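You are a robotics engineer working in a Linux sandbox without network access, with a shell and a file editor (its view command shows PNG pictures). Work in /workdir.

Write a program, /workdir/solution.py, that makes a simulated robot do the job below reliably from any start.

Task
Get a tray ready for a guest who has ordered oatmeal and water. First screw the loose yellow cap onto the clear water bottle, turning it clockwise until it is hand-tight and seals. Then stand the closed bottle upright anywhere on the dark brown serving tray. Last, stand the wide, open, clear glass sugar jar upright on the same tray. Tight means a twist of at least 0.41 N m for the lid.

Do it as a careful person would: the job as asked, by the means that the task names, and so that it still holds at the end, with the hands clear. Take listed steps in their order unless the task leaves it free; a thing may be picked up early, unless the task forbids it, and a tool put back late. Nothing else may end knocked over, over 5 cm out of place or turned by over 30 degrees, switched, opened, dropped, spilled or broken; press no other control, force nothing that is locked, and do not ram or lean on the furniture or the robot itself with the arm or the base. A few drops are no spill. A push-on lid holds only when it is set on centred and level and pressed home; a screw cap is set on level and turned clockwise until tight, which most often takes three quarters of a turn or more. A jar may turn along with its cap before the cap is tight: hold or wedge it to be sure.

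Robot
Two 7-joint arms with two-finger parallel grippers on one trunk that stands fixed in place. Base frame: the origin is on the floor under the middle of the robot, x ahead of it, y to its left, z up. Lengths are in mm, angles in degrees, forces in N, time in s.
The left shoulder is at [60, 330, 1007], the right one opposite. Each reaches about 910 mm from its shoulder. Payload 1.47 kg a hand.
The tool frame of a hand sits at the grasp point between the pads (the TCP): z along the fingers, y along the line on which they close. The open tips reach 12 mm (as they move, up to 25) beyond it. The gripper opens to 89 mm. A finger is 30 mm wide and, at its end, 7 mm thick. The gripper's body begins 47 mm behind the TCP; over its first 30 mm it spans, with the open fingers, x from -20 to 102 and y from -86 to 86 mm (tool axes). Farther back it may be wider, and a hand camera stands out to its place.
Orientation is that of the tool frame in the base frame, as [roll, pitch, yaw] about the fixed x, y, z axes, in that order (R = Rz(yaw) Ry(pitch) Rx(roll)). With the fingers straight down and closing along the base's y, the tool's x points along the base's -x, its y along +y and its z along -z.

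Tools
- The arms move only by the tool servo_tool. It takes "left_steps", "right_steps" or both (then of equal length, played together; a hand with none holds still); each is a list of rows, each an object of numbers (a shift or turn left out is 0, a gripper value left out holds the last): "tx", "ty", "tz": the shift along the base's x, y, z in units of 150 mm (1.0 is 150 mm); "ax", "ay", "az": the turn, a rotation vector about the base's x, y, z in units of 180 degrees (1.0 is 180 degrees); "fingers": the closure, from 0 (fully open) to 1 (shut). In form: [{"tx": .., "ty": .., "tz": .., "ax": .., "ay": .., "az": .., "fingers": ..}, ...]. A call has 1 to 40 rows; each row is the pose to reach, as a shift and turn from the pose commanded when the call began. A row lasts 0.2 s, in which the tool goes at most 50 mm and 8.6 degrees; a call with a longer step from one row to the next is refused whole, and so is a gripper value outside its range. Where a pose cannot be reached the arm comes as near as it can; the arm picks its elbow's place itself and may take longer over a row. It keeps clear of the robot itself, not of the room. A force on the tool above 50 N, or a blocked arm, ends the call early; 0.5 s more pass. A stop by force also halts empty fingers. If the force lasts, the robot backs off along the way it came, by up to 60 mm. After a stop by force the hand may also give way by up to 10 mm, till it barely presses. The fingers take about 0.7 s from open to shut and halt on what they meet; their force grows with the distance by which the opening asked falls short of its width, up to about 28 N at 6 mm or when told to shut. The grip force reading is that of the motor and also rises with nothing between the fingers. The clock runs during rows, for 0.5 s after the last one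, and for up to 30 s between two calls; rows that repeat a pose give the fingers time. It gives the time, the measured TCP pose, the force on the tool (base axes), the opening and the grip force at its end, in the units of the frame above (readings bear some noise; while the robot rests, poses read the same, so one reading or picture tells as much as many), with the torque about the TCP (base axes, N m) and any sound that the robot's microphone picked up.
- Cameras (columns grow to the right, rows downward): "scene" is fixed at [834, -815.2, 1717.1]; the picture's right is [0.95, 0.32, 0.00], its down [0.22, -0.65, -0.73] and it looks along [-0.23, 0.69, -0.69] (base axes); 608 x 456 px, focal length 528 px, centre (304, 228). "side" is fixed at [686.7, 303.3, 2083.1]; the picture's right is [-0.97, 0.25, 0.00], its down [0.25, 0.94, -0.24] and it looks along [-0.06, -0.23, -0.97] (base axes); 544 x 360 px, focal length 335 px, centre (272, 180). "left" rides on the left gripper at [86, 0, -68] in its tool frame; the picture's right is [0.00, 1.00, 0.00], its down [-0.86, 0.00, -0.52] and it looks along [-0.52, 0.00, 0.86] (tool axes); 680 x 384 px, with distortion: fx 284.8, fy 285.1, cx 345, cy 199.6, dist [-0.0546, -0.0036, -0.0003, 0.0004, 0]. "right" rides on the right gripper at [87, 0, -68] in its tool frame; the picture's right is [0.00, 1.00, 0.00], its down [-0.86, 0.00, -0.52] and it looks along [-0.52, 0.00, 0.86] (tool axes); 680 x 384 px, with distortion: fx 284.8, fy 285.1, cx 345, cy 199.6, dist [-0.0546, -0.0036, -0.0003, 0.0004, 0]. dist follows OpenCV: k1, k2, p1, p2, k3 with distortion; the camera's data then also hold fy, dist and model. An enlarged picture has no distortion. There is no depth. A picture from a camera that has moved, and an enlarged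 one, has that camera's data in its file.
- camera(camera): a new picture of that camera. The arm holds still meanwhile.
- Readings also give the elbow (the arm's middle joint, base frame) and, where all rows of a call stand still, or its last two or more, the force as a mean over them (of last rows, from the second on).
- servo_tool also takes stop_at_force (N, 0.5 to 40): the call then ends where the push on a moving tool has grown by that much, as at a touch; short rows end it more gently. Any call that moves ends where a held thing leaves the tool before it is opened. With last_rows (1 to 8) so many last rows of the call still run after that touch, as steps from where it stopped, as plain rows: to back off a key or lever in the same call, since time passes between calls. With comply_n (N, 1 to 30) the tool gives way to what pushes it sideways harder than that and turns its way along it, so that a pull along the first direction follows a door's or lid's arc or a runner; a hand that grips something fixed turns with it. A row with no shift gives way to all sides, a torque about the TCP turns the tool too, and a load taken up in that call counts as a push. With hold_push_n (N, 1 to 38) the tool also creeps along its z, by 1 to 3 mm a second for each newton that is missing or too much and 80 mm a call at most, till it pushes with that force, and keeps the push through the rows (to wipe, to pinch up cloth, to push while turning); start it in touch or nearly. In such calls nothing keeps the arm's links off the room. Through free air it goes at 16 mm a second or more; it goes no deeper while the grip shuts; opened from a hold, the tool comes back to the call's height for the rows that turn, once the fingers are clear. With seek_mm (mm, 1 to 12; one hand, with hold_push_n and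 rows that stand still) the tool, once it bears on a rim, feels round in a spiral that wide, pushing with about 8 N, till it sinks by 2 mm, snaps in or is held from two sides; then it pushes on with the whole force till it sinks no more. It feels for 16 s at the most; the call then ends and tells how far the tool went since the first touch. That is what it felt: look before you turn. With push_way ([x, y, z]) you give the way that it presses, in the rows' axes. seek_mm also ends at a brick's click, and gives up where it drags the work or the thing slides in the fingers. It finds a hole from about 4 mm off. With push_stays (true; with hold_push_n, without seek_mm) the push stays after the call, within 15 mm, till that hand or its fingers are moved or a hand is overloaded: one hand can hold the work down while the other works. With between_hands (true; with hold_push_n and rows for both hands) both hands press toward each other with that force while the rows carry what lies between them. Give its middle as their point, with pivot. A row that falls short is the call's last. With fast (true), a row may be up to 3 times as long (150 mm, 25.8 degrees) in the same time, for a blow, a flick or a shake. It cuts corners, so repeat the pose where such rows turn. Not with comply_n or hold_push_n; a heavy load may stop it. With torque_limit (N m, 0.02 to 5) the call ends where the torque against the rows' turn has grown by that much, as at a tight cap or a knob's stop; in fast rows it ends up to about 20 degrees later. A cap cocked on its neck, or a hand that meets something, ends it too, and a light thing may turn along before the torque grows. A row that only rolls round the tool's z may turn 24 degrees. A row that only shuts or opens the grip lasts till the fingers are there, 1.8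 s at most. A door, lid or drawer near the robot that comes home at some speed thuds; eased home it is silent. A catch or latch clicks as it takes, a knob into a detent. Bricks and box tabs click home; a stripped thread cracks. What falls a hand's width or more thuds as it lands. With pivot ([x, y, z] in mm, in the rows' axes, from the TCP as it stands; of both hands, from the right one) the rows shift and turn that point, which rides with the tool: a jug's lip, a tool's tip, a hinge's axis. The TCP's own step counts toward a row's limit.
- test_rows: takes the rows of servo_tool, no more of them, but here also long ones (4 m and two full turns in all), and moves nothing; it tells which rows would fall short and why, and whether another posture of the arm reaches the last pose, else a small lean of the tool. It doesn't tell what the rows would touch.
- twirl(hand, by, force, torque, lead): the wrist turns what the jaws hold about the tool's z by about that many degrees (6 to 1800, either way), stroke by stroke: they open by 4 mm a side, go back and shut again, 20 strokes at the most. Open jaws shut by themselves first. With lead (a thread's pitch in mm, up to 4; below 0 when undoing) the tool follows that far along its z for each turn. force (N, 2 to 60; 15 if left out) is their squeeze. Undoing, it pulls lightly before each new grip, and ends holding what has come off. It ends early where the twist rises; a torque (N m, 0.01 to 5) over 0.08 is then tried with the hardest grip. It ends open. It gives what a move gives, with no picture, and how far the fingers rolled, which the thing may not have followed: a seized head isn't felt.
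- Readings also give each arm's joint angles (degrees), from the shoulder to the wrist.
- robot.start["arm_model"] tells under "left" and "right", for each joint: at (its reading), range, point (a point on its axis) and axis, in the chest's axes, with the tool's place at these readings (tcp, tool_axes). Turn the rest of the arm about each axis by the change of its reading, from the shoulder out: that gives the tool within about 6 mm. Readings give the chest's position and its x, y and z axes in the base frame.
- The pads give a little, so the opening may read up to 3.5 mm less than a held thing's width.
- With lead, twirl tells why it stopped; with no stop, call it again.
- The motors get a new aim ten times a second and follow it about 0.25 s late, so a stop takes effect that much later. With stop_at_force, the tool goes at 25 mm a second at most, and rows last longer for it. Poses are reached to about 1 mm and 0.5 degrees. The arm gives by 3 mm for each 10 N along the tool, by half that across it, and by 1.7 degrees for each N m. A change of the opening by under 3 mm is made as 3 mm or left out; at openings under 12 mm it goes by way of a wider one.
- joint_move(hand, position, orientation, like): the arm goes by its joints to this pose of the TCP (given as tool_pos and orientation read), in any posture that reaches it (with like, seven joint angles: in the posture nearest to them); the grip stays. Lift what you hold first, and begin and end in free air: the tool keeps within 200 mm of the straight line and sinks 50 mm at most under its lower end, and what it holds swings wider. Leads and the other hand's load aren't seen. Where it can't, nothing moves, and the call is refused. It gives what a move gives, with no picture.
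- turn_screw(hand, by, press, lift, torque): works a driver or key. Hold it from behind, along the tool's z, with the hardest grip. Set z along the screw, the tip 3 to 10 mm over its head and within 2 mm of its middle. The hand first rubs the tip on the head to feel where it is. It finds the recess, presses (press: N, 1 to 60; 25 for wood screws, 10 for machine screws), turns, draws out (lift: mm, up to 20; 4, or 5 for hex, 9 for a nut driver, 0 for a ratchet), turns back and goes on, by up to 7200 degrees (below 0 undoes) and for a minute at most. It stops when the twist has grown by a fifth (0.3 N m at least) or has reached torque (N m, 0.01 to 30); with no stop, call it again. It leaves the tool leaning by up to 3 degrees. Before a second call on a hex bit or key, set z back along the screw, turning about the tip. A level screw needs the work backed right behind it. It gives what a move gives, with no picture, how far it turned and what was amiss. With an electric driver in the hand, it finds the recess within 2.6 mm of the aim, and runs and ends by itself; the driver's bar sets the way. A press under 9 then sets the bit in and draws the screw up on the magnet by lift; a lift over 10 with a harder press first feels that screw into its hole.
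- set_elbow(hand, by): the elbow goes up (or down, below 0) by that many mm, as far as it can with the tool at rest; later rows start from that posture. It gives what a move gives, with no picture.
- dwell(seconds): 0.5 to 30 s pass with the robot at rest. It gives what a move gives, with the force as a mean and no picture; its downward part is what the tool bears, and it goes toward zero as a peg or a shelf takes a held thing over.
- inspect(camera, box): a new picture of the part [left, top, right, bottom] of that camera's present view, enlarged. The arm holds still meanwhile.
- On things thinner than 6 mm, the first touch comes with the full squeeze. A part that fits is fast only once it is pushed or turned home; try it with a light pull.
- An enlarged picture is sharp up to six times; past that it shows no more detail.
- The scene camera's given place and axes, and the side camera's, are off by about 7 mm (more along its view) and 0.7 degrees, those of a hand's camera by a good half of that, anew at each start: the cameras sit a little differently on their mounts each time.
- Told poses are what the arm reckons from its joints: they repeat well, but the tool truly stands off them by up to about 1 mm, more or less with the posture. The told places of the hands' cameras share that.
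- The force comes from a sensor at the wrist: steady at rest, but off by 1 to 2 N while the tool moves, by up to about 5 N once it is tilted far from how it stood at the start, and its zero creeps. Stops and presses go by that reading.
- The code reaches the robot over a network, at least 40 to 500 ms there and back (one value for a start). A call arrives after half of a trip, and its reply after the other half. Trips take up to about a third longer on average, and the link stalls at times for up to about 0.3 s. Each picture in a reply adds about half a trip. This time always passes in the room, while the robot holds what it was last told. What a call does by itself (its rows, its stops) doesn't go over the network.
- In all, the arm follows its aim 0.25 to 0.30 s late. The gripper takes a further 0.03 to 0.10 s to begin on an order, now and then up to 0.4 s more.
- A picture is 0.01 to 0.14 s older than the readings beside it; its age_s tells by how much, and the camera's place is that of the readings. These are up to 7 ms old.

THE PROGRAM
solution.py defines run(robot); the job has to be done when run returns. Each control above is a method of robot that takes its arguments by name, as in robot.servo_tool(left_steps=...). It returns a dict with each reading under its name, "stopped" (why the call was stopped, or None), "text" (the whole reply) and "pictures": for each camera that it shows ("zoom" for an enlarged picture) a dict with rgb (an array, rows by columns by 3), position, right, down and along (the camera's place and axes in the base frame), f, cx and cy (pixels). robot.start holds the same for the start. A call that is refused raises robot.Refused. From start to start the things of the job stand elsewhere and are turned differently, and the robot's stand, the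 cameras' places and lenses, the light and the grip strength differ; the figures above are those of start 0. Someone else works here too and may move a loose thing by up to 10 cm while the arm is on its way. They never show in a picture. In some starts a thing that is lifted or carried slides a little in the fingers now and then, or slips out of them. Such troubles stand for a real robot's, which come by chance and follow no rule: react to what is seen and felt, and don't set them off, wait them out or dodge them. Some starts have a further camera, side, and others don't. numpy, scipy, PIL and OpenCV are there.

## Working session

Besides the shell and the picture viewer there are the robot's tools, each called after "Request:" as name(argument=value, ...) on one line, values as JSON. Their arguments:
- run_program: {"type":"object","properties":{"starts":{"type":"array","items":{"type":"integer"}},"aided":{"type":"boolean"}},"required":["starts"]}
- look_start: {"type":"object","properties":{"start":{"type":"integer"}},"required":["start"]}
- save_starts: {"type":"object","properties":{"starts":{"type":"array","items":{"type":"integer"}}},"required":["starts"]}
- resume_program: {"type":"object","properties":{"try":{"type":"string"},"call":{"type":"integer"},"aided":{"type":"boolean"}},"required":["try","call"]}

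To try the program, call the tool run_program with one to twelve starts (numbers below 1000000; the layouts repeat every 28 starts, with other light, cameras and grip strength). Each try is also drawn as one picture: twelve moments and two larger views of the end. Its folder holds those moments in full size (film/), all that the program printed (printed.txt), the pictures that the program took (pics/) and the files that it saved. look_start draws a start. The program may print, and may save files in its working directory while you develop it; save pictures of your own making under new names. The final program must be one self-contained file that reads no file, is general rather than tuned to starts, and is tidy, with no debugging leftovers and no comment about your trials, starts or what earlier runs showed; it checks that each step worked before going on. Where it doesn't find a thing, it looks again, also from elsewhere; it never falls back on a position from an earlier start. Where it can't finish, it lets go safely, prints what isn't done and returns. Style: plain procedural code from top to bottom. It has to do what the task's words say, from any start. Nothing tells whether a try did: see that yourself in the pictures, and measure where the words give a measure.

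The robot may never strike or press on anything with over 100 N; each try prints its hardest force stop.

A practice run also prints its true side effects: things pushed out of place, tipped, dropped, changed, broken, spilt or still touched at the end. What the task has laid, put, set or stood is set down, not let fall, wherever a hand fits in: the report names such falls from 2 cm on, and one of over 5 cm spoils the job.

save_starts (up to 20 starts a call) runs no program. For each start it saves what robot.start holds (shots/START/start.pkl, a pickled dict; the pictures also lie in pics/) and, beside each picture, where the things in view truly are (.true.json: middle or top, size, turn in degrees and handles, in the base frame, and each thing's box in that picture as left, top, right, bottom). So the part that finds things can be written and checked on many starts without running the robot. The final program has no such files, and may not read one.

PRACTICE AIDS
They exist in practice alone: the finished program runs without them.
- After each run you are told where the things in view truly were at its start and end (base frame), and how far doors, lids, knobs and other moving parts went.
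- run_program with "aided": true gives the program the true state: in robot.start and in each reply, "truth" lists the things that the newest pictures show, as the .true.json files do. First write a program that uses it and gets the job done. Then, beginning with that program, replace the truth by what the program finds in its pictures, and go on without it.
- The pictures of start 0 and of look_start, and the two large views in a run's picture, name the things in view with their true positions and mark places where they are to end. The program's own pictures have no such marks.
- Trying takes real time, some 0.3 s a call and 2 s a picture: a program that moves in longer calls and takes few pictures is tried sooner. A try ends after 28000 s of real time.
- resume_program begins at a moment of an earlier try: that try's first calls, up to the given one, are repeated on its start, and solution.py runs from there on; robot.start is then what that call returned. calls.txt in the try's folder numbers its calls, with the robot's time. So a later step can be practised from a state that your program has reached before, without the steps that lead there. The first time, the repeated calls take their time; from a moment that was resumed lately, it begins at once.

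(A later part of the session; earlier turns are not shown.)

```bash
cd /workdir && sed -n 441,873p solution.py
```

```text
        found = on_edge(job.pic, job.cap) if flat is None else (flat, None)
        if found:
            job.cap, axis = found
            return axis
    raise RuntimeError("the cap neither lies flat nor stands on its edge")


def find_tray(job):
    """Look at the tray from above and note its pose, which begins with the middle of its foot."""
    for y in (330, 470, 220):
        go_above(job, "left", lane(job, y, 80))
        pic = look(job, "left")
        tray = np.r_[lane(job, y, 160), 60]
        for step, counts in ((15, [10, 16, 0, 18]), (5, [5, 5, 5, 5]), (2, [5, 5, 5, 5])):
            offsets = np.stack(np.meshgrid(*(np.arange(-n, n + 1) for n in counts)), -1)
            tray = peaks(tray_score(pic, step + 1), tray + offsets * step * [1, 1, 1, 1 / 3])[0]
        score = tray_score(pic, 2)
        job.tray, quality = climb(lambda x: score(x)[0], tray, 1.0)
        if quality > 0.27:
            return
    raise RuntimeError("the tray is not to be seen")


def survey(job):
    """Find the counter's edge and height, how the hands' cameras sit, the tray and the bare lane."""
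    first = [job.now["pictures"][hand] for hand in SHOULDER]
    job.edge = counter_edge(first, job.top)
    for hand, y, before in zip(SHOULDER, (330, -130), first):
        go_above(job, hand, lane(job, y, 80))
        job.mount[hand] = mount_error([before, look(job, hand)], *pose(job, hand), job.now[hand + "_width"])

    find_tray(job)
    job.top = job.tray[2]
    job.edge = counter_edge(first, job.top)

    pic = look(job, "right")
    grid = level_grid(lane(job, -130, 180) + UP * RISER_TOP, [160, 340], 4)
    red, _, blue = (sample(pic, tint, grid) for tint in tints(pic))
    wood = ndimage.binary_opening((red - blue > 0.45) & (red > np.median(red) - 0.25), np.ones((10, 10)))
    job.riser = behind_edge(job, grid[wood]).min(initial=200)
    job.lane = job.riser / 2 - 5


def lane_spot(job, thing, near, fits=lambda spots: True):
    """The nearest place on the lane that the left hand reaches, is clear of the tray and fits a further need."""
    for depth in np.linspace(job.lane, thing.body + 12, 4):
        spots = lane(job, np.arange(-320.0, 320.0, 2), depth)
        clear = (within_tray(job, spots) < -thing.body - 12) & (apart(spots, SHOULDER["left"]) < 840) & fits(spots)
        if clear.any():
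            return spots[clear][apart(spots[clear], near).argmin()]
    raise RuntimeError(f"there is no room on the counter for the {thing.name}")


def tray_spot(job, along):
    """A place on the tray's long axis."""
    turn = np.radians(job.tray[3])
    return on_ground(job, job.tray[:3] + along * np.array([np.cos(turn), np.sin(turn), 0]))


# ---------------------------------------------------------------- taking and setting down

def grasp_pose(hand, thing, foot, share=0.0, taken_at=None):
    """Pose of the hand on a thing, or a share of the way back to where the approach begins."""
    ahead, right, up, tilt = np.add(thing.grip, share * np.array(thing.standoff))
    if thing is JAR:
        lean = 0.28 * max(apart(foot if taken_at is None else taken_at, SHOULDER[hand]) - 780, 0)
        up, tilt = up + 0.8 * lean, tilt + lean
    forward = unit((foot - SHOULDER[hand]) * LEVEL)
    return foot + ahead * forward + right * np.cross(forward, UP) + up * UP, aim(hand, foot, tilt, thing.roll)


def hanging(job, hand, thing, taken_at):
    """Where the foot of the thing in a hand is, if it hasn't slid."""
    foot = position = pose(job, hand)[0]
    for _ in range(4):
        foot = foot + position - grasp_pose(hand, thing, foot, 0.0, taken_at)[0]
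    return foot


def sag(job, hand, thing, foot):
    """How far a held thing has slid down in the fingers: the jar by its outline, the bottle by its ring."""
    pic = look(job, hand)
    drops = np.arange(0, 45, 1.5)
    if thing is JAR:
        return foot[2] - peaks(glass_score(thing, pic), [level_grid(foot - UP * drop, 12, 1.5) for drop in drops])[0][2]
    front = foot + thing.radius * unit((pic["position"] - foot) * LEVEL)
    return drops[sample(pic, yellowness(pic), [front + np.outer(thing.low - drops, UP)])[0] > 0.3].max(initial=0)


def grasp(job, hand, thing, foot):
    """Close in on a thing, looking again on the way; gives its foot once it is held, else None."""
    set_opening(job, hand, thing.opening)
    for share in (1.0, 0.6, 0.3):
        stopped = move(job, hand, *grasp_pose(hand, thing, foot, share), speed=160 * share)
        seen = None if stopped else examine(job, hand, look(job, hand), thing, foot)
        if seen is None:
            move(job, hand, *grasp_pose(hand, thing, foot, 1.0))
            return None
        foot = seen
    position, axes = grasp_pose(hand, thing, foot)
    move(job, hand, position + UP * (4 if thing is CAP else 0), axes, speed=25, stop_at_force=5)
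    if np.linalg.norm(pose(job, hand)[0] - position) < 8:
        if thing is CAP and lower(job, hand, 30, speed=6):
            foot[2] = pose(job, hand)[0][2] - TIPS
            move(job, hand, *grasp_pose(hand, thing, foot), speed=25)
        set_opening(job, hand, 0)
        if holds(job, hand, thing):
            return foot
    release(job, hand, thing, foot)
    return None


def take(job, hand, thing, near):
    """Find a thing and grasp it; gives where it stands."""
    for attempt in range(TRIES):
        if attempt or np.linalg.norm(pose(job, hand)[0] - grasp_pose(hand, thing, near, 1.0)[0]) > 50:
            near = search(job, hand, thing, near)
        foot = grasp(job, hand, thing, near)
        if foot is not None:
            return foot
    raise RuntimeError(f"the {thing.name} could not be grasped")


def release(job, hand, thing, taken_at):
    """Let go and back off; gives the place under the hand, where the thing should now stand."""
    foot = hanging(job, hand, thing, taken_at)
    set_opening(job, hand, thing.opening)
    for share in (0.5, 1.0):
        move(job, hand, *grasp_pose(hand, thing, foot, share, taken_at), speed=120 * share)
    return on_ground(job, foot) + UP * RISER_TOP * over_riser(job, foot, taken_at)


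def over_riser(job, foot, taken_at):
    return taken_at[2] > job.top + RISER_TOP / 2 and behind_edge(job, foot) > job.lane + 15


def can_stand(job, thing, foot, taken_at):
    """Whether a carried thing hangs over level ground, rather than the tray's rim, the riser's edge or the cap."""
    over_rim = -thing.body - 5 < within_tray(job, foot) < thing.body + 15
    over_cap = thing is BOTTLE and apart(foot, job.cap) < thing.body + CAP.body + 8
    return apart(foot, taken_at) < 10 or not (over_rim or over_cap or over_riser(job, foot, taken_at))


def route(job, start, end, lift):
    """Short legs that take a thing from where it stands to above another place, by the lane."""
    if max(within_tray(job, start), within_tray(job, end)) > 0:
        lift = max(lift, RIM_LIFT)
    corners = [start, start + UP * lift]
    if within_tray(job, start) < 0 and behind_edge(job, start) > job.lane + 25:
        way_out = lane(job, start[1])
        corners += [np.r_[way_out[:2], start[2] + lift], way_out + UP * lift]
    corners.append(np.r_[end[:2], job.top + lift])
    return [foot for a, b in zip(corners, corners[1:])
            for foot in np.linspace(a, b, int(np.linalg.norm(b - a) / 130 + 1.95))[1:]]


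def carry(job, hand, thing, start, end, lift=LOW_LIFT):
    """Carry a held thing to above a place, raising it by as much as it slides; tells whether it arrived.

    The way ends where the thing is felt to slip or to touch something, unless it can't stand there."""
    legs, slid = route(job, start, end, lift), 0.0
    rise(job, hand, 4)
    while legs and slid < 60:
        position, axes = grasp_pose(hand, thing, legs[0] + UP * slid, 0.0, start)
        stopped = move(job, hand, position, axes, speed=25, stop_at_force=2.5)
        if stopped:
            set_opening(job, hand, 0)
        foot = hanging(job, hand, thing, start)
        if not holds(job, hand, thing) or (stopped and can_stand(job, thing, foot, start)):
            print(f"The {thing.name} slipped or touched something on its way.")
            return False
        more = 0 if thing is CAP or over_riser(job, foot, start) else sag(job, hand, thing, foot) - slid
        if stopped:
            more = max(more, 12)
        else:
            legs.pop(0)
        if more > 6:
            rise(job, hand, more)
            slid += more
    return not legs


def set_down(job, hand, thing, taken_at):
    """Lower a carried thing until it stands and let go; gives where it should now be."""
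    if holds(job, hand, thing):
        lower(job, hand, hanging(job, hand, thing, taken_at)[2] - job.top + 8)
    return release(job, hand, thing, taken_at)


def bring(job, hand, thing, near, goal):
    """Take a thing and stand it at a goal; gives where it is then seen standing."""
    for _ in range(TRIES):
        start = take(job, hand, thing, near)
        carry(job, hand, thing, start, goal)
        near = set_down(job, hand, thing, start)
        seen = examine(job, hand, look(job, hand), thing, near)
        if seen is not None and apart(seen, goal) < 20:
            return seen
    raise RuntimeError(f"the {thing.name} could not be brought to its place")


def serve(job, thing, foot, along):
    """Stand a thing on the tray, and see from above that it is well within the rim."""
    for _ in range(TRIES):
        foot = bring(job, "left", thing, foot, tray_spot(job, along))
        find_tray(job)
        if within_tray(job, foot) > thing.body + 15:
            return
    raise RuntimeError(f"the {thing.name} does not stand on the tray")


# ---------------------------------------------------------------- the cap

def topple(job, foot, way):
    """Push the cap over where it stands on its edge, with a side of the shut fingertips."""
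    roll = (bearing("right", foot) - np.degrees(np.arctan2(way[1], way[0])) + 165) % 90 - 165
    move(job, "right", foot - 34 * way + UP * 80, aim("right", foot, 0, roll), speed=100)
    set_opening(job, "right", 0)
    for ahead, up in ((-34, 42), (8, 55)):
        if move(job, "right", foot + ahead * way + up * UP, speed=20, stop_at_force=5):
            break
    rise(job, "right", 100)
    set_opening(job, "right", CAP.opening)


def draw_out(job):
    """Take the cap from by or under the riser onto the lane, with a corner of the fingertips."""
    if under_riser(job, job.cap) > RISER_REACH:
        raise RuntimeError("the cap lies out of the fingers' reach")
    set_opening(job, "right", CAP.opening)
    stoop(job, job.cap)
    seen = examine(job, "right", look(job, "right"), CAP, job.cap)
    position, axes = grasp_pose("right", LOOSE_CAP, job.cap if seen is None else seen)
    back = unit(axes[:, 2] * LEVEL) * (job.lane - behind_edge(job, job.cap))
    for stop in (position + back + UP * 6, position):
        move(job, "right", stop, axes, speed=20, stop_at_force=4)
    set_opening(job, "right", 0)
    move(job, "right", position + back + UP * 5, axes, speed=25, stop_at_force=8)
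    lower(job, "right", 8, speed=6)
    set_opening(job, "right", CAP.opening)
    rise(job, "right", 100)
    job.cap = job.cap + back


def turn_over(job, foot):
    """Put the held cap down and turn it over: stand it on its edge with a corner of the fingertips, then push."""
    plumb, leaning, swung = (aim("right", SHOULDER["left"], tilt) for tilt in (0, 65, -25))
    in_hand = np.array([-12, 0, 20.5])
    move(job, "right", pose(job, "right")[0], plumb, speed=80)
    lower(job, "right", pose(job, "right")[0][2] - job.top - 10)
    set_opening(job, "right", 42)
    rise(job, "right", 6)
    position = foot + UP * CAP.high / 2 - leaning @ in_hand
    move(job, "right", position + UP * 12, leaning, speed=80, stop_at_force=8)
    move(job, "right", position, leaning, speed=12, stop_at_force=3.5)
    set_opening(job, "right", 0)
    rise(job, "right", 14)
    move(job, "right", foot + UP * 24 - swung @ in_hand, swung, speed=80, stop_at_force=8)
    lower(job, "right", 25, speed=6)
    set_opening(job, "right", 42)
    rise(job, "right", 45)
    topple(job, foot, plumb[:, 0])


def screw_spot(job, bottle):
    """Where the bottle gets its cap: where it stands if the right hand reaches that, else on the lane."""
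    if apart(bottle, SHOULDER["right"]) < SCREW_REACH:
        return bottle
    return lane_spot(job, BOTTLE, bottle, lambda spots: apart(spots, SHOULDER["right"]) < SCREW_REACH - 10)


def hold_bottle(job, bottle):
    """Hold the bottle where it stands within the right hand's reach; gives that place."""
    for _ in range(TRIES):
        start = take(job, "left", BOTTLE, bottle)
        spot = screw_spot(job, start)
        if spot is start:
            return start
        carry(job, "left", BOTTLE, start, spot)
        bottle = set_down(job, "left", BOTTLE, start)
    raise RuntimeError("the bottle could not be brought within the right hand's reach")


def seen_sunk(job, neck):
    """Whether the cap is seen to have sunk over the top of the neck."""
    cap = examine(job, "right", look(job, "right"), HELD_CAP, neck, loose=14)
    return cap is not None and cap[2] < neck[2] - 5 and apart(cap, neck) < 8


def seat_cap(job, bottle):
    """Set the held cap on the held bottle and grip it anew on the neck's axis; tells whether it sits there."""
    neck = bottle + UP * NECK_TOP
    move(job, "right", *grasp_pose("right", CAP, neck + UP * 22), speed=80)
    pic = look(job, "right")
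    bottle = examine(job, "right", pic, BOTTLE, bottle)
    cap = examine(job, "right", pic, HELD_CAP, neck + UP * 24, loose=14)
    if bottle is None or cap is None:
        return False
    neck = bottle + UP * NECK_TOP
    move(job, "right", pose(job, "right")[0] + neck + UP * 3 - cap, speed=25, stop_at_force=4)
    lower(job, "right", 18, speed=6)
    if not seen_sunk(job, neck):
        act(job, "servo_tool", right_steps=[{}] * 5, hold_push_n=5, seek_mm=5)
        if not seen_sunk(job, neck):
            return False
    set_opening(job, "right", 46)
    for _ in range(2):
        move(job, "right", *grasp_pose("right", CAP, neck - UP * 6.5), speed=25)
    set_opening(job, "right", 0)
    return holds(job, "right", CAP)


def tighten(job):
    """Turn the seated cap clockwise; tells whether it ran down its thread and then bears the twist."""
    act(job, "twirl", hand="right", by=900, force=20, torque=TWIST, lead=3)
    slack = job.now["right_moment"][2]
    set_opening(job, "right", 0)
    for _ in range(20 if job.now["fingers rolled"] > 120 else 0):
        act(job, "servo_tool", right_steps=[{"az": -1 / 180}] * 3)
        twist = job.now["right_moment"][2] - slack
        if holds(job, "right", CAP) and twist >= TWIST:
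            print(f"The cap is tight: it bears {twist:.2f} N m.")
            return True
    return False


def screw_on(job, bottle):
    """Take the held cap to the held bottle and screw it on; tells whether it is tight, else it is put back."""
    start = hanging(job, "right", CAP, None)
    side = unit((start - bottle) * LEVEL)
    way = [bottle * LEVEL + 180 * side + UP * start[2], bottle + 50 * side + UP * (NECK_TOP + 25)]
    for foot in way:
        if holds(job, "right", CAP):
            move(job, "right", *grasp_pose("right", CAP, foot), speed=100)
    for _ in range(4):
        if holds(job, "right", CAP) and seat_cap(job, bottle):
            if tighten(job):
                return True
            act(job, "twirl", hand="right", by=-450, force=30, lead=-3)
            set_opening(job, "right", 0)
    if not holds(job, "right", CAP):
        print("The cap has left the fingers.")
        return False
    rise(job, "right", 25)
    for foot in reversed(way):
        move(job, "right", *grasp_pose("right", CAP, foot), speed=80)
    lower(job, "right", start[2] - job.top + 20)
    return False


def fetch_cap(job, bottle):
    """Take the cap just seen out of the left hand's way; tells whether it is held, closed side up."""
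    upside_down = hollow_up(job.pic, job.cap)
    start = grasp(job, "right", CAP, job.cap)
    if start is None:
        return False
    job.top += start[2] - job.cap[2]
    aside = lane(job, min(PARKED["right"], screw_spot(job, bottle)[1] - 240), job.lane - 8)
    if not carry(job, "right", CAP, start, aside, CAP_LIFT if bottle[1] > start[1] else NECK_TOP + 40):
        job.cap = set_down(job, "right", CAP, start)
        return False
    job.cap = aside
    if upside_down:
        turn_over(job, aside)
    return not upside_down


def close_bottle(job):
    """Screw the cap onto the bottle; gives where the closed bottle stands.

    Where there is room, the bottle first goes to the cap's left, so that the cap need not be lifted over it."""
    bottle = job.cap = lane(job, -100, 160)
    for _ in range(2 * TRIES):
        bottle = search(job, "right", BOTTLE, bottle)
        axis = find_cap(job, bottle)
        by_riser = under_riser(job, job.cap) > -RISER_ROOM
        work = lane(job, job.cap[1]) if by_riser else job.cap
        room = PUSH_ROOM if by_riser or axis is not None else GRASP_ROOM
        spot = lane_spot(job, BOTTLE, work + [0, room + 20, 0], lambda spots: apart(spots, work) > room + 8)
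        if apart(bottle, work) < room or bottle[1] < work[1] < spot[1]:
            park(job, "right")
            bottle = bring(job, "left", BOTTLE, bottle, spot)
            park(job, "left")
        elif by_riser:
            draw_out(job)
        elif axis is not None:
            topple(job, job.cap, axis)
        elif fetch_cap(job, bottle):
            bottle = hold_bottle(job, bottle)
            tight = screw_on(job, bottle)
            job.cap = pose(job, "right")[0]
            set_opening(job, "right", CAP.opening)
            rise(job, "right", 40)
            park(job, "right")
            release(job, "left", BOTTLE, bottle)
            if tight:
                return bottle
            park(job, "left")
    raise RuntimeError("the cap could not be screwed on")


# ---------------------------------------------------------------- the job

def let_go(job, hand):
    """Set down what a hand holds, open it and draw it back."""
    if job.now[hand + "_finger_force"] > 5 and job.now[hand + "_width"] > 2:
        lower(job, hand, pose(job, hand)[0][2] - job.top, speed=25)
        set_opening(job, hand, min(job.now[hand + "_width"] + 30, 89))
        position, axes = pose(job, hand)
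        move(job, hand, position - 70 * axes[:, 2] + UP * 40, speed=40)


def run(robot):
    job = SimpleNamespace(robot=robot, now=dict(robot.start), top=ROUGH_TOP, mount=dict.fromkeys(SHOULDER, np.zeros(3)))
    to_do = ["screw the cap onto the bottle", "stand the bottle on the tray", "stand the jar on the tray"]
    try:
        survey(job)
        bottle = close_bottle(job)
        to_do.pop(0)

        find_tray(job)
        serve(job, CLOSED, bottle, 95)
        to_do.pop(0)

        jar = bring(job, "right", JAR, lane(job, -380, 240), lane_spot(job, JAR, lane(job, -20)))
        park(job, "right")
        find_tray(job)
        serve(job, JAR, jar, -60)
        print("Done: the closed bottle and the jar stand on the tray.")
    except (RuntimeError, robot.Refused) as trouble:
        print(f"Not done: {', '.join(to_do)}. Reason: {trouble}.")
        for hand in ("right", "left"):
            let_go(job, hand)
```

View /workdir/runs/033_start1161/film.png

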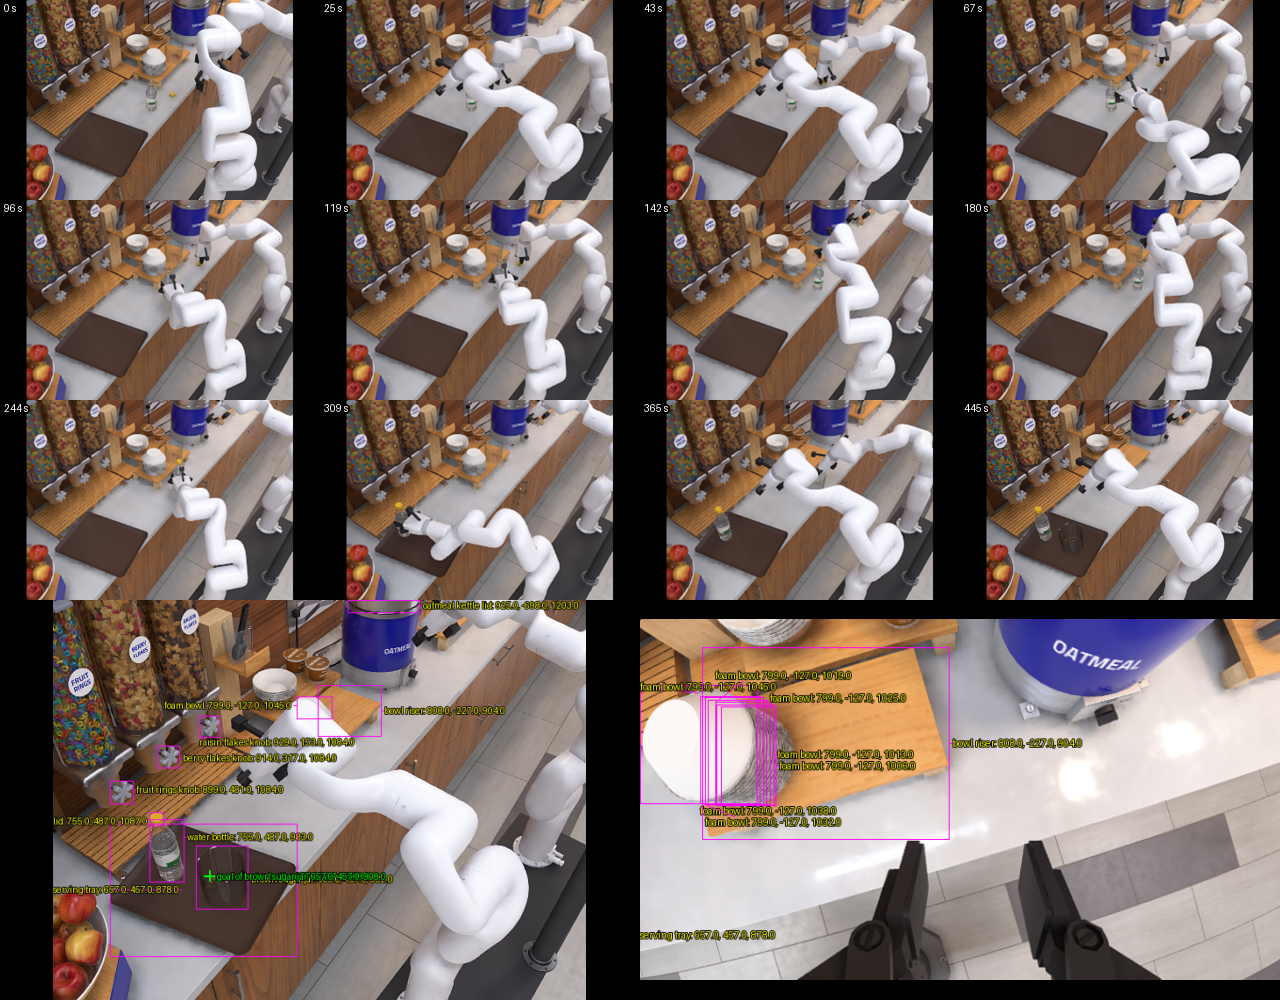

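View /workdir/runs/033_start1071/film.png

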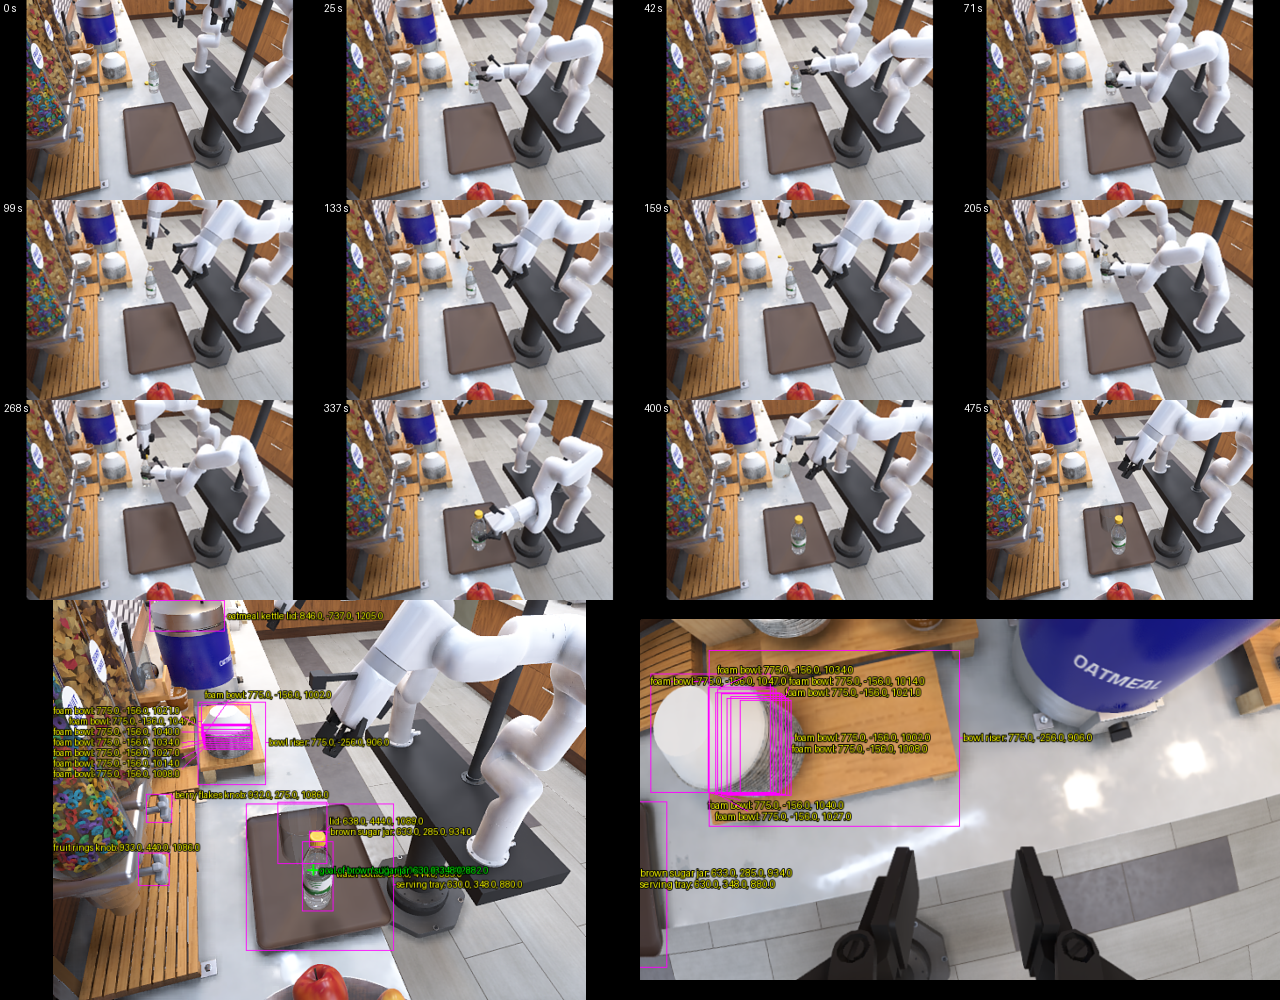

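```bash
cd /workdir && for d in runs/033_*; do echo "== $d"; cat $d/printed.txt; cmp $d/solution.py solution.py; done; ls runs/033_start1161/film; grep -n -i -E "left the|leaves|thud|sound" runs/033_start1161/calls.txt | head
```

```text
== runs/033_start1009
The cap is tight: it bears 0.65 N m.
Done: the closed bottle and the jar stand on the tray.
== runs/033_start1040
The cap is tight: it bears 0.68 N m.
Done: the closed bottle and the jar stand on the tray.
== runs/033_start1071
The open bottle slipped or touched something on its way.
The cap slipped or touched something on its way.
The cap is tight: it bears 0.69 N m.
Done: the closed bottle and the jar stand on the tray.
== runs/033_start1102
The cap is tight: it bears 0.62 N m.
Done: the closed bottle and the jar stand on the tray.
== runs/033_start1131
The cap is tight: it bears 0.60 N m.
Done: the closed bottle and the jar stand on the tray.
== runs/033_start1161
The cap has left the fingers.
The cap is tight: it bears 0.59 N m.
Done: the closed bottle and the jar stand on the tray.
== runs/033_start1191
The cap is tight: it bears 0.65 N m.
Done: the closed bottle and the jar stand on the tray.
== runs/033_start1223
The cap is tight: it bears 0.60 N m.
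Done: the closed bottle and the jar stand on the tray.
== runs/033_start1253
The cap is tight: it bears 0.60 N m.
Done: the closed bottle and the jar stand on the tray.
== runs/033_start1283
The cap is tight: it bears 0.64 N m.
Done: the closed bottle and the jar stand on the tray.
== runs/033_start1313
The cap is tight: it bears 0.70 N m.
Done: the closed bottle and the jar stand on the tray.
== runs/033_start1343
The cap is tight: it bears 0.56 N m.
Done: the closed bottle and the jar stand on the tray.
00_0s.png
01_25s.png
02_43s.png
03_67s.png
04_96s.png
05_119s.png
06_142s.png
07_180s.png
08_244s.png
09_309s.png
10_365s.png
11_445s.png
```

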